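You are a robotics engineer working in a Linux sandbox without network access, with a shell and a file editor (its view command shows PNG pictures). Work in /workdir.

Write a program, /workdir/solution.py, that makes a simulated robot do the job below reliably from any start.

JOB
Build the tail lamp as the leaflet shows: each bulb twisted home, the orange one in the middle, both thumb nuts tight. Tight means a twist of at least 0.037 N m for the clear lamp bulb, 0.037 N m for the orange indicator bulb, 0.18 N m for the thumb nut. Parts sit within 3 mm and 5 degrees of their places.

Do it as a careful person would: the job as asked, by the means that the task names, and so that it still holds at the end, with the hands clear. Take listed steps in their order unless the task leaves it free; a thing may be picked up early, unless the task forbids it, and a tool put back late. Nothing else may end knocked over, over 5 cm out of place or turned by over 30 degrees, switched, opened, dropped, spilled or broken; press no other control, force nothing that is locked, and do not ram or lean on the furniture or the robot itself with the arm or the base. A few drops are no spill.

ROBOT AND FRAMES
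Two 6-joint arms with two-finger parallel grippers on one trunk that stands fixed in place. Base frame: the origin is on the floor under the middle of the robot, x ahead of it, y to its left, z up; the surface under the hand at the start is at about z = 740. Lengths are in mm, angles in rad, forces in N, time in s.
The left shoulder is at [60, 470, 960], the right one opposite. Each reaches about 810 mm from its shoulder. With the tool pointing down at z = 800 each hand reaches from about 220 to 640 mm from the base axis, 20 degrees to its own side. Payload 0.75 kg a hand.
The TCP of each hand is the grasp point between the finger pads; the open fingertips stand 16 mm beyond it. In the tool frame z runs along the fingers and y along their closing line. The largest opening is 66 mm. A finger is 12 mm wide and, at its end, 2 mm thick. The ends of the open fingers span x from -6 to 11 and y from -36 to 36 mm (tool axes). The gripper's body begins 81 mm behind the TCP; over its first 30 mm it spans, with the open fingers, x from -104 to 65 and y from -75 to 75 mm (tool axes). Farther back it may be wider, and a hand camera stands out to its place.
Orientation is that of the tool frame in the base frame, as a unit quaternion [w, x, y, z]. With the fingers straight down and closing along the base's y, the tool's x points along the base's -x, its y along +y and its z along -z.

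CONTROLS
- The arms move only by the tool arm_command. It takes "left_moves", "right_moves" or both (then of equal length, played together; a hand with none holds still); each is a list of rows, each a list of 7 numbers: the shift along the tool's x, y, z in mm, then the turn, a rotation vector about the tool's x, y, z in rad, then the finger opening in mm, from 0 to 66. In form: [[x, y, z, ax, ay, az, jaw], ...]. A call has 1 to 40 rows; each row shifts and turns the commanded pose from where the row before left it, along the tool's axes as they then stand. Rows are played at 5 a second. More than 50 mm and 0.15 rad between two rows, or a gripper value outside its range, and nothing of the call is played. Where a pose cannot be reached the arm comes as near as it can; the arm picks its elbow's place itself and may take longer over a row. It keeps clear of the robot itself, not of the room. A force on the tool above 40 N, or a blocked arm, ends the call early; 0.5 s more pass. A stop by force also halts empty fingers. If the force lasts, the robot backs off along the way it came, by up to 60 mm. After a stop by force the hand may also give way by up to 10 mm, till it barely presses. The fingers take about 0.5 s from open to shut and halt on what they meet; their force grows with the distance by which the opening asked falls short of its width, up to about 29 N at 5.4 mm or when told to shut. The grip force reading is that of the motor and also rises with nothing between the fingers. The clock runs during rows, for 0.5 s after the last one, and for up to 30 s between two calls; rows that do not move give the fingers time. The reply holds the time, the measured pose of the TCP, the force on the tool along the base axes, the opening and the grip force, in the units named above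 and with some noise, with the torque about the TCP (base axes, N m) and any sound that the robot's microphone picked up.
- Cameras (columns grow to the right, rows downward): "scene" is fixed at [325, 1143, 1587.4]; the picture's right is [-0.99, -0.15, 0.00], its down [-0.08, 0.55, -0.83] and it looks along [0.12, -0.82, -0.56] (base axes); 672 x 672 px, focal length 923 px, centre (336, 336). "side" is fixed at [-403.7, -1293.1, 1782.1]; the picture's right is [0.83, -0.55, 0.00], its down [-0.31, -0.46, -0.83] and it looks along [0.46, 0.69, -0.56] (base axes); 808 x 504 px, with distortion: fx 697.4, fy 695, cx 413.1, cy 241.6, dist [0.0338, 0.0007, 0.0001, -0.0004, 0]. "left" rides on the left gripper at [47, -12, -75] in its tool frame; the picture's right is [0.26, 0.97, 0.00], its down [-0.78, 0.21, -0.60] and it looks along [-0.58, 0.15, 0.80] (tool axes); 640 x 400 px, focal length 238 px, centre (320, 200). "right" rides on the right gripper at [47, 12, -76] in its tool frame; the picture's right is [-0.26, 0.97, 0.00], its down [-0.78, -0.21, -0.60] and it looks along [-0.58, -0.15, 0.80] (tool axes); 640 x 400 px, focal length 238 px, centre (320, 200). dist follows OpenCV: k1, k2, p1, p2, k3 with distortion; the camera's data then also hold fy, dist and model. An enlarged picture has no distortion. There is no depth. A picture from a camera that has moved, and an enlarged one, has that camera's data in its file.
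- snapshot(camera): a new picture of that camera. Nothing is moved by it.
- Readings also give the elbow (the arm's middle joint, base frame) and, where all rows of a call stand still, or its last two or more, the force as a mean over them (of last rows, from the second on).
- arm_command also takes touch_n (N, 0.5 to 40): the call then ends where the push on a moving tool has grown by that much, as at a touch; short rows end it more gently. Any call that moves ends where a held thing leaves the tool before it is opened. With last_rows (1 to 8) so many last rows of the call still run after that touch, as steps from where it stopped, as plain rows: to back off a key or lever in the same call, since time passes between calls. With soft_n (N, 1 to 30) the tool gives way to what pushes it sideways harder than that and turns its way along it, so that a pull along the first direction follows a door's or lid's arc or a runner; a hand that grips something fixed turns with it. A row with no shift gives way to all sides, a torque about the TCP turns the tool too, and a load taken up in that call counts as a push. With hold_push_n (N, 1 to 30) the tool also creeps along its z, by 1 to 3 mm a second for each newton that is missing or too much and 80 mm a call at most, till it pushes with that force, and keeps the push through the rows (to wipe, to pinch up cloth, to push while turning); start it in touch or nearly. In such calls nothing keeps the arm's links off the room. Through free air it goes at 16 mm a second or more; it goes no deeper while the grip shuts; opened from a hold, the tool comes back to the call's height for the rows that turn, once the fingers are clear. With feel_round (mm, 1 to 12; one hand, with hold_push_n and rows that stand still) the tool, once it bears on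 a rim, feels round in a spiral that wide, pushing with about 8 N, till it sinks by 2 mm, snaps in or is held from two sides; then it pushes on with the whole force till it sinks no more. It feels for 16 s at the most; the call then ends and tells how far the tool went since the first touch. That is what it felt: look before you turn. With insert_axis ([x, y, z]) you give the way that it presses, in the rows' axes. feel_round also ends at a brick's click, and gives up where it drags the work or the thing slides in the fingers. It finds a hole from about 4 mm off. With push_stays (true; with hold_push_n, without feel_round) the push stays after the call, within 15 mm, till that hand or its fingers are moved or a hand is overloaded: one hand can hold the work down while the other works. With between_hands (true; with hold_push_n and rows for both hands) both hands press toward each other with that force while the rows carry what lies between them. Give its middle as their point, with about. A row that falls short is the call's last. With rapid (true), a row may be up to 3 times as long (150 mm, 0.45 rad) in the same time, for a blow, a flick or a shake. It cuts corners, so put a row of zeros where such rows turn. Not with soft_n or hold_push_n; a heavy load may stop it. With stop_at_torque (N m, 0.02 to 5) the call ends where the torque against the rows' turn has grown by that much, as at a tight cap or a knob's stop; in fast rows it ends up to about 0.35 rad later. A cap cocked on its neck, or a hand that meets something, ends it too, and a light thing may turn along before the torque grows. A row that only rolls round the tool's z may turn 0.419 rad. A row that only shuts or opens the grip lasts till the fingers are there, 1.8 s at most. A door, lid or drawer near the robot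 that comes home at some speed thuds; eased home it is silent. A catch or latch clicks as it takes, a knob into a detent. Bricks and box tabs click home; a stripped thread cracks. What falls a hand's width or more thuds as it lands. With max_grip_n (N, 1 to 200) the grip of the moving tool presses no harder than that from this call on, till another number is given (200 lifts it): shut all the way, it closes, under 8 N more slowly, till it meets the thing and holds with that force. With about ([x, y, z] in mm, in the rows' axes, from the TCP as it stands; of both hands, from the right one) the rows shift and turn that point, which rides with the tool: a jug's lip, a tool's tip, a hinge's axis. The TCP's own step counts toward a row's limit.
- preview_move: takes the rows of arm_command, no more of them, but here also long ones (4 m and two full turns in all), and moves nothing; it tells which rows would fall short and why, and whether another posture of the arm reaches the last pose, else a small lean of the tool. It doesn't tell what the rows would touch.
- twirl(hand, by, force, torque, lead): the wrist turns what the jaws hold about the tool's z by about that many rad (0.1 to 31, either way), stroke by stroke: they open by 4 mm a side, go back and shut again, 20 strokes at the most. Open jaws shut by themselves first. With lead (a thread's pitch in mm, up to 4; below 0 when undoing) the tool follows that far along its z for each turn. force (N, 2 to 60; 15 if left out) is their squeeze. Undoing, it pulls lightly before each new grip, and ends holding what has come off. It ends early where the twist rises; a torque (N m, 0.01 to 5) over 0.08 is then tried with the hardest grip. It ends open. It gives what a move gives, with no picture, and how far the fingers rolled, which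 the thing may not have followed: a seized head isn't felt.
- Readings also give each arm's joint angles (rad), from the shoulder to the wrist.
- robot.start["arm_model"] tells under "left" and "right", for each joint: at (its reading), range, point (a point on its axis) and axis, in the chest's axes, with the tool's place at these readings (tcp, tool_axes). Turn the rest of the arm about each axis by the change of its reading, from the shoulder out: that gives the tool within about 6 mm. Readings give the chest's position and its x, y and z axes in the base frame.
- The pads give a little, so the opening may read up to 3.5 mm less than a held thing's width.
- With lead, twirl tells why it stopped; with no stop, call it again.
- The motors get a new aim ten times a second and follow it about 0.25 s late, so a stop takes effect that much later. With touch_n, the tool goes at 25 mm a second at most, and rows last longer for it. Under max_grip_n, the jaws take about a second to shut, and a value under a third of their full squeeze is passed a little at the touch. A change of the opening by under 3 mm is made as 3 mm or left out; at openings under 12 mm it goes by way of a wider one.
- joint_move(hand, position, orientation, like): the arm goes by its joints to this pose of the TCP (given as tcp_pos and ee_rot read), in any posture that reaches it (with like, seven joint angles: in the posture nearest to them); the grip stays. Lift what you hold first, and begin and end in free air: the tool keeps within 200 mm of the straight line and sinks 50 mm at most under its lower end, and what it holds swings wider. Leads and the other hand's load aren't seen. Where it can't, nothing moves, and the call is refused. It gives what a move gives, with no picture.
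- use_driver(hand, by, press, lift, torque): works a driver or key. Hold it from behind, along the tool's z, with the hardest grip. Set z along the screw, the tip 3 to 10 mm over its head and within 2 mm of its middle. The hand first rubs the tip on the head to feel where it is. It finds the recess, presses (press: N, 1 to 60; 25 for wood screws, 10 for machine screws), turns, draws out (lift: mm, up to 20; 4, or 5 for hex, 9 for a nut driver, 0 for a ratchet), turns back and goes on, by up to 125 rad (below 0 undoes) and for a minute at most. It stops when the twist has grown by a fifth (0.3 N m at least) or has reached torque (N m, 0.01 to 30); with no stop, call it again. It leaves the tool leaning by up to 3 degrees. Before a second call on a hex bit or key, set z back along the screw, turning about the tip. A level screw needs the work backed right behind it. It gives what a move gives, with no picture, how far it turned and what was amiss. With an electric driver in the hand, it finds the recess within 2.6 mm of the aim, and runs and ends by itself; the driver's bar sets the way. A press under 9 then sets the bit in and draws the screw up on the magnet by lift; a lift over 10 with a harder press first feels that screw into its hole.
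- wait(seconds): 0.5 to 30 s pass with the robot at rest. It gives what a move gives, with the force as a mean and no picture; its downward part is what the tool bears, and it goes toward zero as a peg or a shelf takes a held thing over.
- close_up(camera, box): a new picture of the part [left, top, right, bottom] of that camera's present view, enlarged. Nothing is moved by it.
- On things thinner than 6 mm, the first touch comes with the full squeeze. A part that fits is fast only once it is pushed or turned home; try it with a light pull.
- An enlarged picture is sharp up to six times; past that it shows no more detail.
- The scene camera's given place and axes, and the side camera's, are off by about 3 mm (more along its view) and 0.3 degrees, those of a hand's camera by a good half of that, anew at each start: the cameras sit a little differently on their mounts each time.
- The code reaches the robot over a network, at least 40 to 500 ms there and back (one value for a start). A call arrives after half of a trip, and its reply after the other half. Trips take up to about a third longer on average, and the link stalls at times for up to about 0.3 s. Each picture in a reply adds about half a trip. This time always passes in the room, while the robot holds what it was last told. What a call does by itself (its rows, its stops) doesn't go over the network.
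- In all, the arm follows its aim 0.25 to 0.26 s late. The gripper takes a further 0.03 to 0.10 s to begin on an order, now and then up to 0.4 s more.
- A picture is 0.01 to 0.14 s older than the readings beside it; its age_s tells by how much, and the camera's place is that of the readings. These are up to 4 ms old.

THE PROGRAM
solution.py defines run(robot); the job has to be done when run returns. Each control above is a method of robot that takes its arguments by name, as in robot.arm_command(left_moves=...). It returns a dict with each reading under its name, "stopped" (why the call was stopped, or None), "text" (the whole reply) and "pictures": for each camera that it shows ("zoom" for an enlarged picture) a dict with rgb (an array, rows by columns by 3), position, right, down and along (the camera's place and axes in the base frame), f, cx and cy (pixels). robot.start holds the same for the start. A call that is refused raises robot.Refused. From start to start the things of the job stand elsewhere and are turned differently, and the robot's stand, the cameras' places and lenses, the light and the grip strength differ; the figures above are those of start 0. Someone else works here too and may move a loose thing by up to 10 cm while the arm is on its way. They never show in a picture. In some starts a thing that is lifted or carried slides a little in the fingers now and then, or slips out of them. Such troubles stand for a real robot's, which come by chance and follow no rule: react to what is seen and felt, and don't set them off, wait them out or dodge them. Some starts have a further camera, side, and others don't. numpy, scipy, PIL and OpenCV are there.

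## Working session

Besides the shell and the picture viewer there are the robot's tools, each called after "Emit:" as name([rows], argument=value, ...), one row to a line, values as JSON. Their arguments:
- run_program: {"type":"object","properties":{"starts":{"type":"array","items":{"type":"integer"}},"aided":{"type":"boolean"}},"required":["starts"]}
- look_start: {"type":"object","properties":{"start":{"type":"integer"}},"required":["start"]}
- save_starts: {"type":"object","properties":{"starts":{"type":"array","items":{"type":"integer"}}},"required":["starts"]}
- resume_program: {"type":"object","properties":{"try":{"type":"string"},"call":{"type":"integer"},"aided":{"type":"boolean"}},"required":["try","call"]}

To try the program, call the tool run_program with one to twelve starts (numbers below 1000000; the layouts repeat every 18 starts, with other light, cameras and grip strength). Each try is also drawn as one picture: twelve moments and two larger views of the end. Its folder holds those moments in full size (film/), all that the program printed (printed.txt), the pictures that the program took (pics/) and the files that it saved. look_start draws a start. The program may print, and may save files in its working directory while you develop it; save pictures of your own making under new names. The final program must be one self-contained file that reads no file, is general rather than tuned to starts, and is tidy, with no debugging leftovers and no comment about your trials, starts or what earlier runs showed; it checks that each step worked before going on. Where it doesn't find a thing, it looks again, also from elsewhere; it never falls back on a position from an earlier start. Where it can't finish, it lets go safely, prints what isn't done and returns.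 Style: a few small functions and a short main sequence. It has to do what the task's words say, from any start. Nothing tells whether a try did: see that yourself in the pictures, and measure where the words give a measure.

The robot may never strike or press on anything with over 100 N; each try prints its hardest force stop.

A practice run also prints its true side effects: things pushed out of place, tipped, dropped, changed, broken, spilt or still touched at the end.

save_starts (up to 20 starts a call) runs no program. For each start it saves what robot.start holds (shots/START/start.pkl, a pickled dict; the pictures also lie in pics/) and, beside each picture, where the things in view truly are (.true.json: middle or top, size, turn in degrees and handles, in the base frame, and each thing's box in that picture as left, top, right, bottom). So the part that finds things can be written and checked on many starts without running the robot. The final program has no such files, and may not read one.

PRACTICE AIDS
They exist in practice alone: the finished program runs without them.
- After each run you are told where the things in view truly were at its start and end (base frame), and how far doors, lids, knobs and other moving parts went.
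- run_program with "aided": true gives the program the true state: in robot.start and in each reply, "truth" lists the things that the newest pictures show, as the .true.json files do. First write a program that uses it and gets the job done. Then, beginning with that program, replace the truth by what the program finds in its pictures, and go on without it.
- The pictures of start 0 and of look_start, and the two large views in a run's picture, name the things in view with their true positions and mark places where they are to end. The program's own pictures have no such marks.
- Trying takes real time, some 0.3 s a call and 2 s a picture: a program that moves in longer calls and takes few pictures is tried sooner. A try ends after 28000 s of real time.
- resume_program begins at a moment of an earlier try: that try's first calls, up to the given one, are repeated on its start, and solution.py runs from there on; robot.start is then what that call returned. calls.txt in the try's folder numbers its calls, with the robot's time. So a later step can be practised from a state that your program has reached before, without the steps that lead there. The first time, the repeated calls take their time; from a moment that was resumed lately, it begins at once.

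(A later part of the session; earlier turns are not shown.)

```bash
cd /workdir && cat src/e_plan.py src/f_cal.py src/g_find.py
```

```text
# ---------------------------------------------------------------- the bench and the ways across it

CELL = 2.0
MAP_LOW, MAP_CELLS = np.array([-200.0, -900.0]), np.array([600, 900])
STAND_FRONT, STAND_TOP = 175.0, 833.0


class Heights:
    """The height of the robot's stand, the table and the parts on it, each part widened by a margin."""

    def __init__(self, parts, margin):
        self.map = np.full(MAP_CELLS, TABLE, np.float32)
        solids = [apply(part.pose, box) for part in parts for box in part.kind.boxes]
        for solid in sorted(solids, key=lambda points: points[:, 2].max()):
            cells = np.round((solid[:, :2] - MAP_LOW) / CELL).astype(np.int32)
            cv2.fillConvexPoly(self.map, cv2.convexHull(cells[:, ::-1].copy()), solid[:, 2].max())
        size = 2 * round(margin / CELL) + 1
        self.map = cv2.dilate(self.map, cv2.getStructuringElement(cv2.MORPH_ELLIPSE, (size, size)))
        self.map[:int((STAND_FRONT + 5 - MAP_LOW[0]) / CELL)] = STAND_TOP

    def at(self, points):
        cells = np.clip((points[..., :2] - MAP_LOW) / CELL + 0.5, 0, MAP_CELLS - 1).astype(int)
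        return self.map[cells[..., 0], cells[..., 1]]

    def headroom(self, poses, points):
        """How far the points, placed at each pose, could sink before one of them touches."""
        placed = spread(poses, points)
        return (placed[..., 2] - self.at(placed)).min(-1)


class Bench:
    """The robot's arms, the parts, and from where to where ahead of the robot the bench is known to be free."""

    def __init__(self, robot):
        self.robot, self.arms, self.parts = robot, [Arm(robot, "left"), Arm(robot, "right")], kit()
        self.housing, self.heading, self.busy = self.parts[0], Y, set(self.arms)
        self.front, self.back = 400.0, 570.0
        self.chance, self.variety = np.random.default_rng(0), 0.0

    def all(self, kind):
        return [part for part in self.parts if part.kind is kind]

    def missing(self):
        return [part for part in self.parts if part.pose is None and not part.seated]

    def heights(self, margin, without=None):
        ignored = [without, *(arm.load for arm in self.arms)]
        return Heights([part for part in self.parts if part.pose is not None and part not in ignored], margin)

    def move_lamp(self, T):
        """Notes the housing's pose, whichever end of it T has first, and with it those of the parts in it."""
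        self.housing.pose = T if T[:3, 0] @ self.heading > 0 else T @ turn(Z * np.pi)
        for part in self.parts:
            if part.seated:
                part.pose = self.housing.pose @ part.home

    def nearest_arm(self, point):
        return min(self.arms, key=lambda arm: np.linalg.norm(point - arm.shoulder))

    def other(self, arm):
        return self.arms[1 - self.arms.index(arm)]


def route(arm, goal):
    """Poses from the hand to a goal: turning as the joints would, along a straight line where that can be done."""
    start, end = (nominal_joints(arm.shoulder, T) for T in (arm.reading, arm.as_read(goal)))
    count = int(np.max(np.abs(end - start) * [2.4, 2, 1.5, 1.2, 1.2, 1]) / 0.12) + 2
    curved = np.array([chain(arm.shoulder, q, arm.errors)[0] for q in np.linspace(start, end, count)])
    straight = curved.copy()
    straight[:, :3, 3] = np.linspace(curved[0, :3, 3], curved[-1, :3, 3], count)
    return straight if np.isfinite(arm.strain(straight[1:-1])).all() else curved


def lift(bench, arm, poses, headroom=20.0):
    """How far each tool pose has to be raised to leave that headroom over all that is near."""
    heights = bench.heights(20)
    if not arm.load:
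        heights.map = np.maximum(heights.map, TABLE + LENS_TOP)
    room = np.minimum(heights.headroom(poses, arm.bulk()), Heights([], 0).headroom(poses, JAW_ROOM))
    return np.maximum(headroom - room, 0)


def travel(bench, arm, goal, headroom=20.0):
    """Takes the hand over whatever is in its way to a goal, or to as low above it as leaves that headroom."""
    path = route(arm, goal)
    need = lift(bench, arm, path, headroom)
    need = np.minimum(np.maximum.accumulate(need), np.maximum.accumulate(need[::-1])[::-1])
    apart = np.abs(np.subtract.outer(*[np.arange(len(need))] * 2))
    end = shift(0, 0, need[-1]) @ path[-1]
    path[:, 2, 3] += np.max(need - 8 * np.maximum(apart - 1, 0), axis=1)
    bench.busy.add(arm)
    drive(arm, map(arm.as_read, [*path, end]), 30 if arm.load else 45)


def park(bench, arm):
    if arm in bench.busy:
        travel(bench, arm, flat(330, arm.outward * 600, arm.outward * 0.4, 260) @ DOWN, 40)
        bench.busy.remove(arm)


def take_turn(bench, arm):
    """Gets the other arm out of this one's way."""
    park(bench, bench.other(arm))
    return arm


class Effort:
    """Rates tool poses for an arm: steep leans, joint limits and nearness to things are bad, touching is ruled out.

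    The bench's variety adds some chance, so that a second try differs from the first.
    """

    def __init__(self, bench, without=None, overlap=2.0):
        self.close, self.near = bench.heights(2, without), bench.heights(8, without)
        self.bench, self.overlap = bench, overlap

    def __call__(self, arm, poses, jaw):
        upright = -poses[..., 2, 2]
        cost = np.maximum(arm.strain(poses), arm.strain(shift(0, 0, 60) @ poses))
        cost += 4 * (1 - upright) + 12 * np.maximum(0.62 - upright, 0)
        within = np.isfinite(cost)
        poses, bulk = poses[within], arm.bulk(jaw, loaded=False)
        x, _, z = spread(poses, np.r_[GRIPPER_BODY, JAW_ROOM]).T
        to_stand = np.maximum(x - STAND_FRONT, z - STAND_TOP).min(0)
        to_back = (self.bench.back - x + (z - TABLE) / 2).min(0)
        touching = np.min([self.close.headroom(poses, bulk), to_stand - 9, to_back], 0) < -self.overlap
        cost[within] += (np.where(touching, np.inf, 0) + 3 * (self.near.headroom(poses, bulk) < -2)
                         + np.maximum(20 - to_stand, 0) / 4 + np.maximum(40 - to_back, 0) / 20)
        return cost + self.bench.variety * self.bench.chance.random(cost.shape)


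def viewpoints(arm, target, distances, slants):
    """Tool poses from which the hand camera has the target in the clear part of its picture."""
    aimed = swing(arm.eye[:3, :3] @ unit(np.array([0, -0.42, 1])), Z) @ shift(*-arm.eye[:3, 3])
    tilts = [side @ turn(Y * slant * DEG) for slant in slants for side in yaws(12 if slant else 1)]
    return np.concatenate([shift(*target) @ tilt @ yaws(12) @ DOWN @ shift(0, 0, -distance) @ aimed
                           for distance in distances for tilt in tilts])


def look_at(bench, arm, points, distance, zoom=1.0, unlike=()):
    """A view of some points from as nearly above as the hand goes, and from another side than some earlier views."""
    target = np.mean(points, 0)
    poses = viewpoints(arm, target, (distance, 1.7 * distance), (0, 15, 30, 45, 60))
    take_turn(bench, arm).jaw = OPEN
    poses[:, 2, 3] += lift(bench, arm, poses)
    rays, local = (poses @ arm.eye)[:, :3, 3] - target, spread(np.linalg.inv(poses @ arm.eye), np.array(points))
    cut_off = np.any(np.abs(local[..., :2] / local[..., 2:] + (0, 0.35)) > (1.3, 0.45), axis=-1).mean(1)
    moved = np.abs(arm.joints(poses) - arm.joints(arm.tcp))[:, 3:].sum(1)
    slant, far = np.arccos(unit(rays)[:, 2].clip(max=1)), np.linalg.norm(rays, axis=1) / distance
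    cost = Effort(bench)(arm, poses, OPEN) + 7 * slant + 12 * far + 15 * cut_off + moved / 2
    for view in unlike:
        cost += 20 * (unit(rays) @ unit(view.camera[:3, 3] - target) > np.cos(35 * DEG))
    if not np.isfinite(cost.min()):
        raise Trouble(f"no hand camera can be taken near {np.round(target)}")
    travel(bench, arm, poses[cost.argmin()])
    return arm.look(target, zoom)


def opening(kind):
    return min(kind.width + 14, OPEN)


def pick_costs(bench, effort, kind, T):
    """The effort of each arm, hold and side for taking or putting a part at a pose."""
    poses = T @ kind.sides @ kind.holds[:, None]
    askew = np.abs(kind.holds[:, 2, 1:2])
    return np.stack([effort(arm, poses, opening(kind)) + 10 * askew for arm in bench.arms])


def seat_costs(bench, effort, kind, seats):
    """The effort of each arm and hold for putting a part at each of its seats."""
    return np.stack([effort(arm, seats @ kind.holds[:, None], kind.width + 5) for arm in bench.arms])


def free_spots(bench, part):
    """Poses on the table, among the other parts, where a part can be put down, no more tilted than it is."""
    heights, found = bench.heights(22, part), []
    grid = itertools.product(np.arange(bench.front + 30, bench.back - 20, 35), np.arange(-280, 281, 35))
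    places = np.concatenate([flat(x, y, 0) @ yaws(12) for x, y in grid])
    for rest in part.kind.rests:
        if not found or tilt_of(rest) < tilt_of(part.pose) + 0.3:
            spots = bench.chance.permutation(places) @ rest
            on_table = spread(spots, part.kind.points)[..., 0].min(-1) > bench.front
            found.append(spots[on_table & (heights.headroom(spots, part.kind.points) > -4)][:180])
    return np.concatenate(found)


def plan(bench, part, seats):
    """Chooses the arm and the tool pose to take a part with.

    Where no single grip gets it to one of its seats, it also gives a spot to put it down on the way.
    """
    effort, kind, spot = Effort(bench, part), part.kind, None
    here, seated = pick_costs(bench, effort, kind, part.pose), seat_costs(bench, effort, kind, seats).min(-1)
    total = here + seated[..., None]
    if total.min() > 9 and len(spots := free_spots(bench, part)):
        there = np.array([pick_costs(bench, effort, kind, T).min(-1) for T in spots])
        remaining = np.array([gap(T, seats[0]) for T in spots])
        way = np.array([gap(part.pose, T) for T in spots]) + remaining - gap(part.pose, seats[0])
        onward = np.minimum((there + seated).min((1, 2)), 30 + remaining / 20 + 10 * tilt_of(spots))
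        relay = (here.min(-1) + there).min((1, 2)) + onward + way / 100 + 4
        if relay.min() < total.min():
            spot, total = spots[relay.argmin()], here + there[relay.argmin()][..., None]
    if not np.isfinite(total.min()):
        raise Trouble(f"no hand can get at the {part.name}")
    arm, hold, side = np.unravel_index(total.argmin(), total.shape)
    return bench.arms[arm], kind.sides[side], kind.holds[hold], spot


# ---------------------------------------------------------------- calibration

def adjust(arm, sightings, housing, slack):
    """Sets the arm's errors so that its sightings of the housing agree.

    Gives the housing's pose, which may move by slack, and how badly each sighting fits.
    """
    prior = np.diag(np.r_[DOUBT, slack, slack, slack / 200] ** -2.0)
    state = np.r_[arm.errors, 0, 0, 0]
    for tolerance in (1e4, 300, 30, 10, 10):
        arm.errors, placed = state[:-3], housing @ twist([*state[-3:-1], 0, 0, 0, state[-1]])
        A, b, misfits = prior.copy(), -prior @ state, []
        for joints, seen, information in sightings:
            tcp, links = chain(arm.shoulder, joints, arm.errors)
            found = tcp @ arm.eye @ seen
            by_mount = [untwist(inverse(seen) @ twist(e) @ seen) * 1e4 for e in np.eye(6) * 1e-4]
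            J = np.c_[link_twists(links, found), np.transpose(by_mount), -np.eye(6)[:, [0, 1, 5]]]
            miss = untwist(inverse(found) @ placed)
            W = np.linalg.inv(np.linalg.inv(information + 1e-6 * np.eye(6)) + np.diag([.15] * 3 + [.001] * 3) ** 2)
            misfits.append(miss @ W @ miss)
            W = W / (1 + misfits[-1] / tolerance)
            A, b = A + J.T @ W @ J, b + J.T @ W @ miss
        state = state + np.linalg.solve(A, b)
    return placed, np.array(misfits)


def varied_viewpoints(arm, target, count):
    """Views of a point, well above the parts, with joint angles as unlike each other as can be."""
    poses = viewpoints(arm, target, (190, 230, 280, 330), (0, 15, 30, 42, 52))
    joints, bulk = arm.joints(poses), spread(poses, arm.bulk())
    fit = ((arm.strain(poses) < 3) & (np.abs(joints[:, 3]) < 1.3) & (poses[:, 2, 2] < -0.7)
           & (bulk[..., 2].min(1) > TABLE + 90) & (Heights([], 30).headroom(poses, arm.bulk()) > 30)
           & (np.max(bulk[..., 0] - (bulk[..., 2] - TABLE) / 2, axis=1) < max(target[0], 520)))
    poses, joints = poses[fit], joints[fit] * [2, 1, 1, 1, 1.5, 0.5]
    chosen = [0]
    while len(chosen) < count:
        chosen.append(np.linalg.norm(joints[:, None] - joints[chosen], axis=2).min(1).argmax())
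    return poses[chosen]


def calibrate(bench, arm, slack):
    """Finds how the arm differs from its readings, by looking at the housing from many sides."""
    placed, sightings, views, misfits = bench.housing.pose, [], [], np.empty(0)
    stations = varied_viewpoints(arm, apply(placed, Z * DECK), 22)
    for T in sorted(stations[:12], key=lambda T: arm.joints(T)[5]) + list(stations[12:]):
        travel(bench, take_turn(bench, arm), T, 70)
        view = arm.look()
        fit = track(HOUSINGS, [view], placed, LOOSE)
        joints = nominal_joints(arm.shoulder, arm.reading)
        if fit.quality > 0.8 and fit.support > 60:
            views.append(view)
            sightings.append((joints, inverse(view.camera) @ fit.pose, fit.information))
            placed, misfits = adjust(arm, sightings, bench.housing.pose, slack)
        if np.sum(misfits < 25) >= 12:
            break
    if np.sum(misfits < 25) < 8:
        raise Trouble(f"the {arm.side} hand's views of the housing do not agree")
    for view, (joints, *_) in zip(views, sightings):
        view.camera = chain(arm.shoulder, joints, arm.errors)[0] @ arm.eye
    bench.housing.pose = placed
    return views


# ---------------------------------------------------------------- finding things

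WORK_LOW, WORK_HIGH = np.array([180, -620]), np.array([730, 620])


def overviews(bench):
    """Views of the middle of the bench: from the fixed cameras, then from the hands."""
    for camera in ("scene", "side"):
        if whole := bench.robot.start["pictures"].get(camera):
            picture = enlarged(bench.robot, camera, View(whole, stated_camera(whole)), (400, 0, TABLE), 1.3)
            yield View(picture, stated_camera(picture))
    for arm, x, y in itertools.product(bench.arms, (330, 480), (0, 200)):
        yield look_at(bench, arm, [(x, y * arm.outward, TABLE)], 300)


def find_housing(bench):
    for view in overviews(bench):
        _, fit = candidates(HOUSINGS, [view], (120, -450), (720, 450), 5, LOOSE, 8)[0]
        if fit.quality > 0.8 and fit.support > 150:
            return flat(*fit.pose[:2, 3], yaw_of(fit.pose))
    raise Trouble("the housing is nowhere to be seen")


def heading_of(housing, views):
    """The direction from the housing's white plug to its other end."""
    def whiteness(end):
        spots = apply(housing, [[160 * end, y, 16] for y in (-6, 0, 6)])
        return np.median(np.concatenate([view.colours(spots) for view in views]).min(1))
    return housing[:3, 0] * min((-1, 1), key=whiteness)


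def sweep(bench, rows):
    """Views of the whole bench, from the nearer the more rows of them there are."""
    xs, ys = np.linspace(250, 640, rows), np.linspace(100, 480, rows - 1)
    return [look_at(bench, arm, [(x, y * arm.outward, TABLE)], 1040 / rows)
            for arm in bench.arms[::-1] for k, y in enumerate(ys) for x in xs[::(-1) ** k]]


def vacant(bench, kind, T):
    """Tells whether such a part could lie on the table there, for all that is known of the others."""
    within = np.all((WORK_LOW < T[:2, 3]) & (T[:2, 3] < WORK_HIGH))
    return within and (kind is bench.housing.kind or bench.heights(4).at(T[:3, 3]) < TABLE + 1)


def identify(bench, part, T):
    """Looks closely at a place, and notes the pose of any missing part like this one that shows there from two sides."""
    kind, arm = part.kind, bench.nearest_arm(T[:3, 3])
    distance, zoom, span = 145 + kind.radius / 2, np.clip(80 / kind.radius, 1, 1.6), 1.5 * kind.radius + 35
    view = look_at(bench, arm, apply(T, kind.points) * (1, 1, 0) + Z * (TABLE + kind.level), distance, zoom)
    for score, fit in candidates(kind, [view], T[:2, 3] - span, T[:2, 3] + span, 3):
        colour = colour_of(view, np.r_[fit.pose[:2, 3], TABLE + kind.level])
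        wanted = [other for other in bench.missing() if other.kind is kind and other.colour in (None, colour)]
        if wanted and score > kind.sure and vacant(bench, kind, fit.pose) and tilt_of(fit.pose) < tilt_of(kind.rests[0]) + 0.2:
            second = look_at(bench, arm, apply(fit.pose, kind.points), distance, zoom, [view])
            if Fit(kind.shape, [second], fit.pose, reach=2).quality > 0.4:
                wanted[0].pose = fit.pose


def side_views(bench, arm, points, distance, zoom, count):
    """Whole and enlarged views of some points from several sides."""
    whole, close = [], []
    for _ in range(count):
        whole.append(look_at(bench, arm, points, distance, unlike=whole))
        close.append(arm.look(points.mean(0), zoom))
    return whole, close


def room_for(bench, part, T):
    """Places near the pose T where the middle of a part can be: over its home, or clear of the other parts."""
    (x, y, _), home = apply(T, part.kind.middle), apply(bench.housing.pose @ part.home, part.kind.middle)
    places = np.mgrid[x - 80:x + 80:2.5, y - 80:y + 80:2.5, TABLE + 4:TABLE + 90:2.5].reshape(3, -1).T
    solid = [other for other in bench.parts if other.pose is not None and (other.kind, part.kind) != (BULBS, LENSES)]
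    return np.r_[places[places[:, 2] > Heights(solid, 0).at(places) - 2], home + np.outer(np.arange(0, 35, 2.5), Z)]


def identify_fallen(bench, part, T):
    """Looks round a place for a part that may lie any way up, on the table or on other parts."""
    kind, places = part.kind, room_for(bench, part, T)
    points = np.minimum(apply(T, kind.points), (np.inf, np.inf, TABLE + 35))
    views = side_views(bench, bench.nearest_arm(T[:3, 3]), points, 210 + kind.radius / 4, kind.zoom, 3)[1]
    fit = tumbled_fit(kind, views, T, places, bench.chance)
    possible = np.linalg.norm(places - apply(fit.pose, kind.middle), axis=1).min() < 5
    if fit.quality > 0.5 and possible and part.colour in (None, *(colour_of(view, fit.pose[:3, 3]) for view in views)):
        part.pose = fit.pose


def masked(views, parts):
    for view, part in itertools.product(views, parts):
        for box in part.kind.boxes:
            view.hide(apply(part.pose, box), 1)
    return views


def search(bench, views, look_closely=identify):
    """Looks closely wherever the views seem to show a missing part."""
    for part in bench.missing():
        known = [other for other in bench.parts if other.pose is not None]
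        if part not in known:
            for score, fit in candidates(part.kind, masked(views, known), WORK_LOW - 40, WORK_HIGH + 40, 30)[:8]:
                if score > part.kind.sure / 7 and part.pose is None and vacant(bench, part.kind, fit.pose):
                    look_closely(bench, part, fit.pose)


def locate(bench, part):
    """Looks for a part where it was last seen, then round that place, then all over the bench."""
    last, part.pose = part.pose, None
    look_closely = identify_fallen if bench.variety and part.kind.tumble.any() else identify
    try:
        for x, y in [(0, 0), *circle(80, sides=6)]:
            if last is not None and part.pose is None:
                look_closely(bench, part, shift(x, y, 0) @ last)
        if part.pose is None:
            search(bench, sweep(bench, 5), look_closely)
        if part.pose is None:
            raise Trouble(f"the {part.name} is nowhere to be seen")
    finally:
        part.pose = last if part.pose is None else part.pose


def survey(bench, housing):
    """Calibrates the arms and finds every part."""
    for part in bench.parts:
        part.pose = None
    for arm in bench.arms:
        park(bench, arm)
    housing.pose = find_housing(bench)
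    views = calibrate(bench, bench.arms[0], 10) + calibrate(bench, bench.arms[1], 0.01)
    bench.heading = heading_of(housing.pose, views)
    bench.move_lamp(housing.pose)
    search(bench, views + sweep(bench, 4))
    for part in bench.parts:
        if part.pose is None and part.home is not None:
            locate(bench, part)
    ahead = np.concatenate([apply(part.pose, part.kind.points)[:, 0] for part in bench.parts if part.pose is not None])
    bench.front, bench.back = ahead.min(), max(ahead.max(), bench.back)
    for a, b in itertools.combinations(bench.parts, 2):
        if a.name == b.name and (a.pose - b.pose)[:3, 3] @ bench.heading > 0:
            a.pose, b.pose = b.pose, a.pose
```

```bash
cd /workdir && cat src/h_steps.py src/i_main.py; cat dev/h1.py dev/drop.py
```

```text
# ---------------------------------------------------------------- taking and putting

IN_HAND = (2, 0.3, 2, 0.05, 0.15, 0.03)
ON_THE_RIM = [twist([3 * i, 3 * j, 2.4 * (i * i + j * j), 0.08 * j, -0.08 * i, 0]) for i in (-1, 0, 1) for j in (-1, 0, 1)]


def seen(part, fit):
    if fit.quality < 0.38:
        raise Trouble(f"the {part.name} is not seen where it should be")
    return fit.pose


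def refit_load(arm):
    """Sees how the part now sits in the fingers."""
    part = arm.load
    view = arm.look(part.pose[:3, 3], part.kind.zoom)
    guesses = [shift(0, 0, -down) @ arm.tcp @ shift(aside, 0, 0) @ about(PAD[:3, 3], turn(Y * swung)) @ arm.in_hand
               for down in (0, 5, 10, 15) for aside in (0, -6, 6) for swung in (0, -0.2, 0.2)]
    part.pose = seen(part, best_fit(part.kind.shape, [view], guesses, IN_HAND, 4, arm.tcp))
    arm.in_hand = inverse(arm.tcp) @ part.pose


def bare(bench, views, newest=None):
    """Masks the parts in the lamp and the newest one, so that the views show only the housing."""
    covering = [part for part in bench.parts if part.seated or part is newest]
    return masked(views, [part for part in covering if not (part.kind is BEZELS and bench.housing.kind is LAMPS)])


def follow_lamp(bench, views, newest=None):
    """Notes the lamp's pose if the views show it near where it was, and tells whether they do."""
    fit = track(bench.housing.kind, bare(bench, views, newest), bench.housing.pose)
    if near := fit.quality > 0.55 and fit.support > 45 and gap(fit.pose, bench.housing.pose) < 20:
        bench.move_lamp(fit.pose)
    return near


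def locate_lamp(bench):
    housing, arm = bench.housing, bench.nearest_arm(bench.housing.pose[:3, 3])
    if not follow_lamp(bench, side_views(bench, arm, apply(housing.pose, housing.kind.points), 230, 1, 2)[0]):
        for part in bench.parts:
            if part.seated:
                part.pose = None
        try:
            locate(bench, housing)
        finally:
            bench.move_lamp(housing.pose)


def grip(arm, part, squeeze):
    set_jaw(arm, 0, max_grip_n=squeeze)
    if not -4 < arm.width - part.kind.width < 8:
        raise Trouble(f"the fingers closed to {arm.width} mm on what should be the {part.name}")


def release(arm, play=12):
    arm.unload()
    set_jaw(arm, min(arm.width + play, OPEN))
    rise(arm, 40)


def pick(bench, arm, part, hold):
    kind = part.kind
    take_turn(bench, arm).jaw = opening(kind)
    travel(bench, arm, part.pose @ hold, 12)
    part.pose = seen(part, Fit(kind.shape, [arm.look(part.pose[:3, 3], kind.zoom)], part.pose))
    descend(arm, part.pose @ hold, 1.2)
    in_hand = inverse(arm.tcp) @ part.pose
    in_hand[1, 3] = inverse(hold)[1, 3]
    grip(arm, part, kind.squeeze)
    arm.load, arm.in_hand = part, in_hand
    rise(arm, 30)
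    refit_load(arm)


def easiest(bench, arm, poses):
    """Tells at which of some poses the hand can best put its load."""
    cost = Effort(bench, overlap=5)(arm, poses @ inverse(arm.in_hand), arm.width + 5)
    if not np.isfinite(cost).any():
        raise Trouble(f"the {arm.load.name} cannot be put in place as it is held")
    return np.argmin(cost + np.linalg.norm(poses[:, :2, 3] - arm.load.pose[:2, 3], axis=1) / 50)


def put_down(bench, arm, spots):
    spots = np.concatenate(spots[:, None] @ arm.load.kind.sides)
    T = spots[easiest(bench, arm, spots)] @ inverse(arm.in_hand)
    travel(bench, arm, T)
    lower(arm, T)
    release(arm)


def fetch(bench, part, seats):
    """Gets a part into a hand that can take it to one of its seats, changing the grip on the way if need be."""
    for _ in range(5):
        arm, side, hold, spot = plan(bench, part, bench.housing.pose @ seats)
        part.pose = part.pose @ side
        pick(bench, arm, part, hold)
        if spot is None:
            return arm
        put_down(bench, arm, spot[None])
        locate(bench, part)
    raise Trouble(f"no grip gets the {part.name} to its place")


def bring(bench, part, seats):
    """Carries a part to just over one of its seats. Gives the arm and the pose of that seat."""
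    arm = fetch(bench, part, seats)
    seat = seats[easiest(bench, arm, bench.housing.pose @ seats)]
    travel(bench, arm, bench.housing.pose @ seat @ inverse(arm.in_hand), 16)
    refit_load(arm)
    fit = Fit(bench.housing.kind.shape, bare(bench, [arm.look()], part), bench.housing.pose, (1, 1, .3, .003, .003, .005), 2)
    if fit.count > 80:
        bench.move_lamp(seen(bench.housing, fit))
    return arm, bench.housing.pose @ seat


def at_home(bench, part, proud):
    """Tells whether the part is level at its home, or stands proud of it by so much."""
    home = bench.housing.pose @ shift(0, 0, proud) @ part.home
    return gap(part.pose, home) < 4.5 and np.abs(apply(part.pose - home, part.kind.boxes[0])[:, 2]).max() < 2.7 + proud / 3


def sits(bench, arm, part, proud=0.0):
    """Looks from two sides whether the part is at its home."""
    kind, part.pose = part.kind, bench.housing.pose @ shift(0, 0, proud) @ part.home
    whole, close = side_views(bench, arm, apply(part.pose, kind.points), 170 + kind.radius / 3, kind.zoom ** 1.5, 2)
    if not follow_lamp(bench, whole, part):
        locate_lamp(bench)
    home = bench.housing.pose @ shift(0, 0, proud) @ part.home
    guesses = [home, shift(0, 0, 4) @ home, *(home @ T for T in ON_THE_RIM if kind is LENSES)]
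    part.pose = seen(part, best_fit(kind.shape, close, guesses, (4, 4, 4, 0.1, 0.1, 0.05), 3))
    return at_home(bench, part, proud)


# ---------------------------------------------------------------- the steps of the job

def insert_bulb(bench, bulb):
    arm, seat = bring(bench, bulb, shift(0, 0, 1.5) @ bulb.home @ yaws(24))
    descend(arm, shift(0, 0, 17) @ seat @ inverse(arm.in_hand), 0.6)
    if lower(arm, seat @ inverse(arm.in_hand)) > 6:
        raise Trouble(f"the {bulb.name} does not go into its socket")
    release(arm, 14)
    return arm


def seat_lens(bench, lens):
    """Dips one corner of the lens into its pocket, slides it into the pocket's corner and lets the rest sink."""
    arm, seat = bring(bench, lens, lens.home @ yaws(2))
    x, y = np.copysign(1, -inverse(arm.in_hand)[:2, 2])
    corner = np.array([x, y, 0]) * 31.6
    tipped = about(corner, turn(unit(np.cross(Z, corner)) * 8 * DEG)) @ inverse(arm.in_hand)
    descend(arm, seat @ shift(-2.5 * x, -2.5 * y, 8) @ tipped)
    settle(arm, seat @ shift(-2.5 * x, -2.5 * y, 1) @ tipped, 1, 1)
    shove(arm, seat @ shift(1.6 * x, 1.6 * y, 1) @ tipped, (seat[:3, :2] * (x, y)).T)
    release(arm)
    return arm


def lay_bezel(bench, bezel):
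    """Sets the bezel over the tops of the lenses, down which it slides."""
    bench.housing.kind = HOUSINGS
    arm, seat = bring(bench, bezel, shift(0, 0, 64) @ yaws(2))
    descend(arm, seat @ inverse(arm.in_hand), 0.8)
    lower(arm, shift(0, 0, -7.5) @ seat @ inverse(arm.in_hand))
    release(arm, 4.5)
    bench.housing.kind = LAMPS
    return arm


def start_nut(bench, nut):
    arm, seat = bring(bench, nut, shift(0, 0, 7.5) @ nut.home @ yaws(24))
    hover = seat @ inverse(arm.in_hand)
    travel(bench, arm, shift(*-20 * unit(hover[:2, 0]), 40) @ hover)
    stud = flat(*seat[:2, 3], 0)
    view = arm.look(apply(stud, Z * STUD_TOP), 2.5)
    view.hide(apply(nut.pose, NUT.solids[0]))
    guesses = [stud, *(shift(x, y, 0) @ stud for x, y in circle(3, sides=6))]
    seat[:2, 3] = seen(bench.housing, best_fit(STUD, [view], guesses, LEVEL, 2))[:2, 3]
    descend(arm, shift(0, 0, 11) @ seat @ inverse(arm.in_hand), 0.6)
    if lower(arm, seat @ inverse(arm.in_hand)) > 6:
        raise Trouble("the nut does not go on to its stud")
    release(arm, 10)
    return arm


def mount(bench, part):
    """Puts a part in its place, unless a second look shows that the last try got it there."""
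    put, proud = {BULBS: (insert_bulb, 1), LENSES: (seat_lens, 0), BEZELS: (lay_bezel, 0), NUTS: (start_nut, 7.5)}[part.kind]
    locate(bench, part)
    if not (at_home(bench, part, proud) or sits(bench, put(bench, part), part, proud)):
        raise Trouble(f"the {part.name} does not sit in its place")
    part.seated = True


KNOB_LEVEL, KNOB_JAW = 44.0, 38.0


def steady(bench, arm):
    """Holds the housing by the stud, or the nut on it, at the arm's own end, leaning out of the other hand's way."""
    nut = max(bench.all(NUTS), key=lambda nut: (bench.housing.pose @ nut.home)[1, 3] * arm.outward)
    poses = bench.housing.pose @ shift(nut.home[0, 3], 0, KNOB_LEVEL) @ grips(yaws(12))
    outward = -poses[:, :3, 2] @ bench.housing.pose[:3, 0] * np.sign(nut.home[0, 3])
    take_turn(bench, arm).jaw = opening(NUTS)
    cost = Effort(bench, nut if nut.seated else None)(arm, poses, arm.jaw) - 8 * np.minimum(outward, 0.55)
    travel(bench, arm, poses[cost.argmin()], 12)
    descend(arm, poses[cost.argmin()])
    set_jaw(arm, 0, max_grip_n=15)
    if arm.width < 4:
        raise Trouble("the fingers missed the stud")


def stroke_range(bench, arm, part):
    """Where the hand begins a stroke round a part, and how far it can roll from there.

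    A hand that has to lean to reach the part rolls only while it closes nearly along its lean.
    """
    other, effort, rolls = bench.other(arm), Effort(bench, part), np.arange(-2.7, 2.71, 0.1)
    knob, obstacle = flat(*part.pose[:2, 3], 0, KNOB_LEVEL), apply(other.tcp, other.bulk())
    for lean in np.arange(0, 25, 1.5) * DEG:
        T = knob @ turn(unit(np.cross(Z, arm.shoulder - knob[:3, 3])) * lean) @ DOWN @ shift(0, 0, -PAD[2, 3])
        poses = np.array([T @ turn(Z * roll) for roll in rolls - arm.joints(T)[5]])
        clearance = np.linalg.norm(spread(poses, GRIPPER_BODY)[:, :, None] - obstacle, axis=-1).min((1, 2))
        usable = (np.isfinite(effort(arm, poses, KNOB_JAW)) & (arm.strain(poses) < 4.5) & (clearance > 40)
                  & (lean * (1 - np.abs(np.sin(rolls))) < 1.6 * DEG))
        runs = np.flatnonzero(np.diff(np.r_[0, usable, 0])).reshape(-1, 2)
        first, end = max(runs, key=np.ptp, default=(0, 0))
        if end - first > 6:
            return poses[first], rolls[end - 1] - rolls[first]
    raise Trouble(f"no hand can twist the {part.name}")


def roll(arm, angle):
    """Turns the hand about its own axis, and tells the torque that holds it back."""
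    drive(arm, [arm.aim @ turn(Z * angle * share) for share in (0.5, 1)], rest=3)
    return arm.torque


def stroke(arm, part, pull, angles, enough):
    """Grips a part, presses it down, turns it and rolls back open. Tells the greatest torque on the way."""
    grip(arm, part, 200 if part.kind is NUTS else 25)
    glide(arm, shift(*pull, -1.5) @ arm.tcp)
    before, peak = part.turned, 0.0
    for angle in angles:
        if peak < enough:
            part.turned += angle
            peak = max(peak, roll(arm, angle))
    set_jaw(arm, KNOB_JAW)
    relax(arm)
    roll(arm, before - part.turned)
    return peak


def centred(arm, part, T, rises=(0,)):
    """The tool pose T, shifted as far as the part is now seen from where it was."""
    view, before = arm.look(part.pose[:3, 3], 2), part.pose
    guesses = [flat(*before[:2, 3], 0, before[2, 3] + rise - TABLE) for rise in rises]
    part.pose = seen(part, best_fit(part.kind.shape, [view], guesses, (3, 3, 2, 0.003, 0.003, 0.1)))
    return shift(*(part.pose - before)[:2, 3], 0) @ T


def screw(arm, part, start, length):
    """Turns a part until it has withstood the twist under two grips.

    The long strokes also draw the housing back to where it was. Near home the strokes are short, with the
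    part in the middle of the pads, as slipping fingers creep off.
    """
    idle = np.median([roll(arm, 0.125) for _ in range(5)])
    roll(arm, -0.625)
    free_run, firm, enough = (37.0, 0.2, 0.3) if part.kind is NUTS else (1.1, 0.17, 0.17)
    limit, anchor, stuck = max(free_run, part.turned) + 9, part.pose[:2, 3], []
    while sum(stuck[-3:]) < 2:
        if part.turned > limit:
            raise Trouble(f"the {part.name} turns without getting tight")
        start, left = centred(arm, part, start), free_run - part.turned
        if left > 0.3:
            settle(arm, start, 1, 2)
            peak = stroke(arm, part, np.clip(anchor - part.pose[:2, 3], -2, 2), [min(left, length)], idle + enough)
        else:
            settle(arm, start @ shift(-2.5, 0, 0), 1, 2)
            peak = stroke(arm, part, (0, 0), [0.125] * 4, idle + enough)
        stuck.append(peak > idle + firm)


def tighten(bench, part):
    """One hand twists a bulb or a nut home while the other steadies the housing."""
    arm = bench.nearest_arm(apply(bench.housing.pose, 20 * part.home[0, 3] * X))
    steady(bench, bench.other(arm))
    part.pose = bench.housing.pose @ part.home
    start, length = stroke_range(bench, arm, part)
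    arm.jaw = KNOB_JAW
    travel(bench, arm, start @ turn(Z * length / 2), 12)
    start = centred(arm, part, start, (0, 4, 8))
    descend(arm, start, 2)
    screw(arm, part, start, length)
    rise(arm, 40)
    release(bench.other(arm))
    if not sits(bench, arm, part):
        raise Trouble(f"the {part.name} is not all the way home")
# ---------------------------------------------------------------- the job

def let_go(bench):
    """Frees both hands; what they carry is put down on the bench."""
    for arm in bench.arms:
        if arm.load:
            put_down(bench, arm, free_spots(bench, arm.load))
        elif arm.jaw == 0:
            release(arm)


def attempt(bench, step, part):
    """Does a step; after trouble it frees the hands, finds the lamp anew and tries again."""
    for again in range(10):
        bench.variety = min(again, 3)
        try:
            let_go(bench)
            if again and part is not bench.housing:
                locate_lamp(bench)
            step(bench, part)
            return True
        except (Trouble, bench.robot.Refused) as trouble:
            print(f"{step.__name__}, {part.name}: {trouble}")
    return False


def leaflet(bench):
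    return [(survey, bench.housing),
            *((step, bulb) for bulb in bench.all(BULBS) for step in (mount, tighten)),
            *((mount, part) for part in bench.all(LENSES) + bench.all(BEZELS)),
            *((step, nut) for nut in bench.all(NUTS) for step in (mount, tighten))]


def leave(bench, housing):
    for arm in bench.arms:
        park(bench, arm)


def run(robot):
    bench = Bench(robot)
    steps = leaflet(bench)
    while steps and attempt(bench, *steps[0]):
        steps.pop(0)
    attempt(bench, leave, bench.housing)
    for step, part in steps:
        print(f"Not done: {step.__name__} the {part.name}")

# ---- dev tracing
import pickle, time, builtins, sys, base64, traceback
LOG=open('log.txt','a'); G=globals(); B=[None]; NOW=[0]; TRUTH={}
def log(*a): builtins.print(f'{NOW[0]:6.0f}',*a,file=LOG,flush=True)
def print(*a): log('!!',*a); builtins.print(f'{NOW[0]:.0f}',*a)
np.set_printoptions(precision=1,suppress=True,linewidth=200)
def dv(A,B): return untwist(inverse(A)@B)*[1,1,1,57.3,57.3,57.3]
def wrap(owner,name):
    def deco(f):
        old=G[name] if owner is None else getattr(owner,name)
        def new(*a,**k): return f(old,*a,**k)
        new.__name__=name
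        G.__setitem__(name,new) if owner is None else setattr(owner,name,new)
    return deco
@wrap(View,'__init__')
def _(old,self,picture,camera): old(self,picture,camera); self.raw={k:picture[k] for k in('rgb','f','cx','cy')}
@wrap(Fit,'__init__')
def _(old,self,shape,views,guess,*a,**k): old(self,shape,views,guess,*a,**k); self.shape,self.views,self.guess,self.opts=shape,views,guess,(a,k); FITS[:]=[self]
NP=[0]; SH=dict(HOUSING=HOUSING,BEZEL=BEZEL,BLOCK=BLOCK,NUT=NUT,STUD=STUD,LAMP=LAMP,LENS=LENS,BULB=BULB)
def keep(tag,fit,extra={}):
    NP[0]+=1; sh=[k for k,v in G.items() if v is fit.shape][0]
    pickle.dump(dict(**extra,shape=sh,pose=fit.pose,guess=fit.guess,opts=fit.opts,q=fit.quality,truth=TRUTH.get('t'),views=[({**v.raw,'rgb':cv2.imencode('.png',v.raw['rgb'])[1]},v.camera,np.packbits(v.free>0)) for v in fit.views]),open(f'f{NP[0]:03d}_{tag}_{sh}.pk','wb'))
    return f'#{NP[0]}'
def near(name,T):
    ts=[t for t in TRUTH.get('t') or [] if all(w in t['name'] for w in name.split())]
    t=min(ts,key=lambda t:np.linalg.norm(t['centre']-T[:3,3]),default=None)
    return '' if t is None else f"true {np.array(t['centre'])} y{t['yaw']:.0f} t{t['tilt']}"
class Spy:
    def __init__(s,r): s.r,s.start,s.Refused,s.n=r,r.start,r.Refused,0
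    def __getattr__(s,name):
        def call(**k):
            r=getattr(s.r,name)(**k); s.n+=1; NOW[0]=r.get('time_s',NOW[0])
            if r.get('truth') and r.get('pictures'): TRUTH['t']=r['truth']
            x=' '.join(l for l in r['text'].split('\n') if any(w in l.lower() for w in('sound','heard','thud','crack','click')))
            if x or r.get('stopped'): log('  ~~',r.get('stopped'),x[:200])
            return r
        return call
@wrap(None,'seen')
def _(old,part,fit,*a):
    who=sys._getframe(2).f_code.co_name
    log(f'  {who} {part.name} q{fit.quality:.2f} n{fit.support:.0f} at',fit.pose[:3,3],'d',dv(fit.guess if part.pose is None or fit.shape is STUD else part.pose,fit.pose),near(part.name,fit.pose),keep(who,fit)); return old(part,fit,*a)
FITS=[]
@wrap(None,'at_home')
def _(old,bench,part,proud):
    r=old(bench,part,proud); H=bench.housing.pose@shift(0,0,proud)@part.home
    if gap(H,part.pose)<20: log(f'  home {r}',(part.pose-H)[:3,3],f't{tilt_of(part.pose)/DEG:.0f}')
    return r
LASTFIT=[None]
@wrap(None,'tumbled_fit')
def _(old,*a): LASTFIT[0]=old(*a); return LASTFIT[0]
@wrap(None,'identify_fallen')
def _(old,bench,part,T):
    extra=dict(T=T,parts=[p.pose for p in bench.parts],k=bench.parts.index(part)); old(bench,part,T); fit=LASTFIT[0]; LASTFIT[0]=None
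    log(f'  fallen {part.name} {part.pose is not None} q{fit.quality:.2f} n{fit.support:.0f} at',apply(fit.pose,part.kind.middle),f't{tilt_of(fit.pose)/DEG:.0f}',near(part.name,fit.pose),keep('fallen',fit,extra))
@wrap(None,'track')
def _(old,kind,views,T,*a):
    fit=old(kind,views,T,*a)
    if not a: log(f'  track q{fit.quality:.2f} n{fit.support:.0f} d',dv(T,fit.pose),near('housing',fit.pose),keep('track',fit))
    return fit
@wrap(None,'candidates')
def _(old,kind,views,*a,**k):
    r=old(kind,views,*a,**k)
    if len(views)==1: log('  cand',[n for n,v in G.items() if v is kind][0],r[0][1].pose[:2,3],' '.join(f'{s:.2f}/{f.quality:.2f}' for s,f in r[:3]),keep('cand',r[0][1]))
    return r
@wrap(None,'plan')
def _(old,bench,part,seats):
    r=arm,side,hold,spot=old(bench,part,seats); log('  plan',arm.side,'q',arm.joints(part.pose@side@hold),'lean',np.degrees(np.arccos(-(part.pose@hold)[2,2]-1e-9)).round(),None if spot is None else np.r_[spot[:2,3],tilt_of(spot)/DEG]); return r
@wrap(None,'settle')
def _(old,arm,T,*a):
    n=arm.robot.n
    try: return old(arm,T,*a)
    finally:
        if a[:2]!=(2,9) and arm.robot.n>n or arm.robot.n>n+6: log(f'    settle {arm.side} {arm.robot.n-n}x',arm.miss(T)*[1,1,1,57,57,57],'Fz',arm.push)
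@wrap(None,'lower')
def _(old,arm,T): n=arm.robot.n; r=old(arm,T); log(f'  lower {arm.robot.n-n}x',arm.miss(T)*[1,1,1,57,57,57],'Fz',arm.push,'q',arm.joints(T)); return r
@wrap(None,'shove')
def _(old,arm,T,w): n=arm.robot.n; old(arm,T,w); m=arm.miss(T); log(f'  shove {arm.robot.n-n}x',w@m[:3],m[2:]*[1,57,57,57],'Fz',arm.push)
@wrap(None,'set_jaw')
def _(old,arm,jaw,**k):
    old(arm,jaw,**k)
    if jaw==0 and not ROLL: log('  grip',arm.side,arm.width,arm.reply[arm.side+'_grip_force'])
ROLL=[]
@wrap(None,'roll')
def _(old,arm,a): r=old(arm,a); ROLL.append(f'{r*100:.0f}'+(f'(w{arm.width} g{arm.reply[arm.side+"_grip_force"]})' if ROLL[-1:]==['|'] else '')); return r
@wrap(None,'stroke')
def _(old,arm,*a):
    start=arm.tcp; ROLL.append('|')
    try: return old(arm,*a)
    finally: log('   stroke',' '.join(ROLL),arm.miss(start)[:3]); ROLL.clear()
@wrap(None,'stroke_range')
def _(old,bench,arm,part): r=old(bench,arm,part); log('  range',arm.side,arm.joints(r[0]),round(r[1],1),'lean',np.degrees(np.arccos(-r[0][2,2]-1e-9)).round()); return r
@wrap(None,'calibrate')
def _(old,bench,arm,s): r=old(bench,arm,s); log('  cal',arm.side,len(r),arm.errors[JOINT_LINKS]/DEG); return r
def dump(bench,k):
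    d=dict(k=k,arms=[{n:v for n,v in a.__dict__.items() if n not in('robot','reply','load')} for a in bench.arms],parts=[(p.pose,p.seated) for p in bench.parts],b={n:getattr(bench,n) for n in('front','back','heading')},lamp=bench.housing.kind is LAMPS,pics={k:{**p,'rgb':p['rgb'].shape} for k,p in bench.robot.start['pictures'].items()},model=bench.robot.start['arm_model'])
    bench.robot.wait(seconds=.5); pickle.dump(d,open(f'step{k}.pkl','wb'))
@wrap(Bench,'__init__')
def _(old,bench,robot):
    robot=Spy(robot); B[0]=bench
    if 'STATE' not in G: return old(bench,robot)
    d=pickle.loads(base64.b64decode(STATE)); robot.start['arm_model']=d['model']; robot.start['pictures']={k:{**p,'rgb':np.zeros(p['rgb'],np.uint8)} for k,p in d['pics'].items()}
    old(bench,robot); bench.__dict__.update(d['b']); G['FIRST']=d['k']
    for a,x in zip(bench.arms,d['arms']): a.__dict__.update(x)
    for p,x in zip(bench.parts,d['parts']): p.pose,p.seated=x
    if d['lamp']: bench.housing.kind=LAMPS
@wrap(None,'attempt')
def _(old,bench,step,part):
    k=(leaflet(bench)+[(step,part)]).index((step,part))
    if k<G.get('FIRST',0) or 15>k>G.get('LAST',99): return True
    if k: dump(bench,k)
    import resource; log(f'== {k} {step.__name__} {part.name} (call {bench.robot.n}) {resource.getrusage(0).ru_maxrss>>10}MB')
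    try: return old(bench,step,part)
    except Exception: log(traceback.format_exc()); raise


# ---- dev: lets go of parts on the way, to practise the recovery
DROPS=G.get('DROPS',dict(lens=1,bezel=2,nut=2,bulb=0)); DONE={}; RNG=np.random.default_rng(G.get('SEED'))
@wrap(None,'drive')
def _(old,arm,aims,*a,**k):
    part=arm.load
    if part and sys._getframe(2).f_code.co_name=='travel' and sys._getframe(3).f_code.co_name=='bring' and DONE.get(part,0)<DROPS[part.name.split()[-1]]:
        DONE[part]=DONE.get(part,0)+1; aims=list(aims); n=RNG.integers(1,len(aims)-1); keepaim=arm.aim
        rows=[r for T in aims[:n] for r in arm.rows_to(T,30)]; arm.jaw=min(arm.width+10,66); rows+=arm.rows_to(aims[n],30)[:2]
        for f in range(0,len(rows),40): arm.note(arm.robot.arm_command(**{arm.side+'_moves':rows[f:f+40]}),True)
        arm.unload(); old(arm,[]); arm.jaw=0; raise Trouble(f'TEST DROP at {part.pose[:3,3]}')
    return old(arm,aims,*a,**k)
@wrap(None,'tighten')
def _(old,bench,part):
    if part.name in G.get('TIGHTEN',()): old(bench,part)
```

```bash
cd /workdir && cat tmp/q10.py; echo ------; cat tmp/reg.py; echo ------; cat tmp/fv.py; echo -----; cat tmp/ed.py; echo ----; cat tmp/st.py; echo ---; cat tmp/mont.py; ls runs | tail -20; df -h /workdir | tail -1
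```

```text
from fv import *
import collections
K=dict(LENS=LENSES,NUT=NUTS,BULB=BULBS,BEZEL=BEZELS)
for i in ['045_872997:62','045_872997:98']:
    d=ld(i); tcp=d.opts[0][2]; g=d.guess
    gs=[shift(0,0,-dn)@tcp@shift(a,0,0)@about(PAD[:3,3],turn(Y*s))@inverse(tcp)@g for dn in(0,-5,5,10) for a in (0,-6,6) for s in (0,-.2,.2)]
    f=best_fit(d.S,d.views,gs,IN_HAND,4,tcp); print(i,d.q,f.quality,dv(tcp@DOWN,f.pose)); f2=best_fit(d.S,d.views,gs,(4,1,4,.15,.15,.1),6,tcp); print(f2.quality,dv(tcp@DOWN,f2.pose))
    globals().setdefault('ims',[]).extend([draw(d.views[0],d.S,f.pose,300),draw(d.views[0],d.S,f2.pose,300)])
mont(ims,4,'a.png')
------
from fv import *
import collections
R=collections.defaultdict(list)
for f in files(sys.argv[1]):
    d=ld(f); g=Fit(d.S,d.views,d.guess,*d.opts[0],**d.opts[1]); R[os.path.basename(f)[5:-3]+str(len(d.views))].append((d.q,g.quality,np.linalg.norm(dv(d.pose,g.pose)[:3])))
for k,v in sorted(R.items()): v=np.array(v); print(k.ljust(22),len(v),'old %.2f %.2f new %.2f %.2f moved %.1f %.1f'%(v[:,0].min(),v[:,0].mean(),v[:,1].min(),v[:,1].mean(),np.median(v[:,2]),v[:,2].max()))
------
"""fv.py cols crop run:num ...  -> tmp/a.png"""
import sys,pickle,glob,os; sys.path[:0]=['/workdir/dev','/workdir/tmp']
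import lib; from lib import *; from mont import mont
np.set_printoptions(precision=1,suppress=True,linewidth=200)
def dv(A,B): return untwist(inverse(A)@B)*[1,1,1,57.3,57.3,57.3]
class D(dict): __getattr__=dict.get
def ld(f):
    if ':' in f: r,n=f.split(':'); f=glob.glob(f'/workdir/runs/{r.replace("_","_start")}/f{int(n):03d}_*.pk')[0]
    d=D(pickle.load(open(f,'rb'))); V=[]
    for raw,cam,free in d.views:
        raw['rgb']=cv2.imdecode(raw['rgb'],1); v=View(raw,cam); v.rgb=raw['rgb']; v.free=np.unpackbits(free)[:v.free.size].reshape(v.free.shape); V.append(v)
    d['views']=V; d['S']=getattr(lib,d.shape); d['id']=f.split('/')[-2].replace('start','')+':'+str(int(os.path.basename(f)[1:4])); return d
def draw(v,shape,T,size=320,txt='',margin=1.35,dots=True):
    P,N=shape.outline(apply(inverse(T),v.camera[:3,3])); U=v.project(apply(T,P)); Uc=np.clip(U,0,v.free.shape[::-1]); c=(Uc.min(0)+Uc.max(0))/2; sc=size/(np.ptp(Uc,axis=0).max()*margin)
    im=v.rgb[:,:,::-1].copy(); im[v.free<.5]=im[v.free<.5]*.7+[50,0,0]
    M=np.c_[np.eye(2)*sc,size/2-c*sc]; im=cv2.warpAffine(im,M,(size,size),flags=cv2.INTER_CUBIC)
    for u in (U*sc+M[:,2])[:len(U)*dots]:
        if np.abs(u).max()<5000: cv2.circle(im,tuple(int(round(x)) for x in u),1,(0,255,0),-1)
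    cv2.putText(im,txt,(3,14),0,.5,(0,255,255),1); return im
def files(pat): return sorted(glob.glob('/workdir/runs/'+pat+'.pk'))
if __name__=='__main__':
    mont([draw(v,d.S,d.pose,int(sys.argv[2]),f'{d.id} q{d.q:.2f}') for d in map(ld,sys.argv[3:]) for v in d.views],int(sys.argv[1]),'/workdir/tmp/a.png')
-----
def sub(f,*pairs):
    f='/workdir/'+f; s=open(f).read()
    for a,b in zip(pairs[::2],pairs[1::2]):
        if isinstance(a,tuple): i=s.index(a[0]); j=s.index(a[1],i) if a[1] else len(s); s=s[:i]+b+s[j:]
        else: assert a in s,a; s=s.replace(a,b)
    open(f,'w').write(s)
----
import sys; sys.path.insert(0,'/workdir/tmp'); from fv import *
class R: pass
def state(run,k):
    d=pickle.load(open(f'/workdir/runs/{run.replace("_","_start")}/step{k}.pkl','rb')); r=R(); r.start=pickle.load(open('/workdir/shots/0/start.pkl','rb')); b=Bench(r); b.__dict__.update(d['b'])
    for a,x in zip(b.arms,d['arms']): a.__dict__.update(x)
    for p,x in zip(b.parts,d['parts']): p.pose,p.seated=x[:2]
    if d['lamp']: b.housing.kind=LAMPS
    return b
def lean(T): return np.degrees(np.arccos(-T[...,2,2]-1e-9))
---
import cv2,numpy as np,sys
def mont(fs,cols,out,sc=1):
    ims=[cv2.imread(f) if isinstance(f,str) else f for f in fs]
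    ims=[cv2.resize(i,None,fx=sc,fy=sc,interpolation=cv2.INTER_AREA) for i in ims]
    ims=[cv2.cvtColor(i,cv2.COLOR_GRAY2BGR) if i.ndim==2 else i for i in ims]
    h=max(i.shape[0] for i in ims);w=max(i.shape[1] for i in ims)
    rows=(len(ims)+cols-1)//cols
    M=np.zeros((rows*h,cols*w,3),np.uint8)
    for k,i in enumerate(ims): M[k//cols*h:k//cols*h+i.shape[0],k%cols*w:k%cols*w+i.shape[1]]=i
    cv2.imwrite(out,M)
if __name__=='__main__':
    mont(sys.argv[4:],int(sys.argv[2]),sys.argv[1],float(sys.argv[3]))
042_start16
043_start54
043_start59
043_start60
043_start61
043_start65
043_start66
043_start68
043_start71
044_start0
045_start301508
045_start423118
045_start625445
045_start734978
045_start769338
045_start814676
045_start872997
045_start875223
046_start769338
047_start769338
/dev/vda        252G  6.9G   75G   9% /
```

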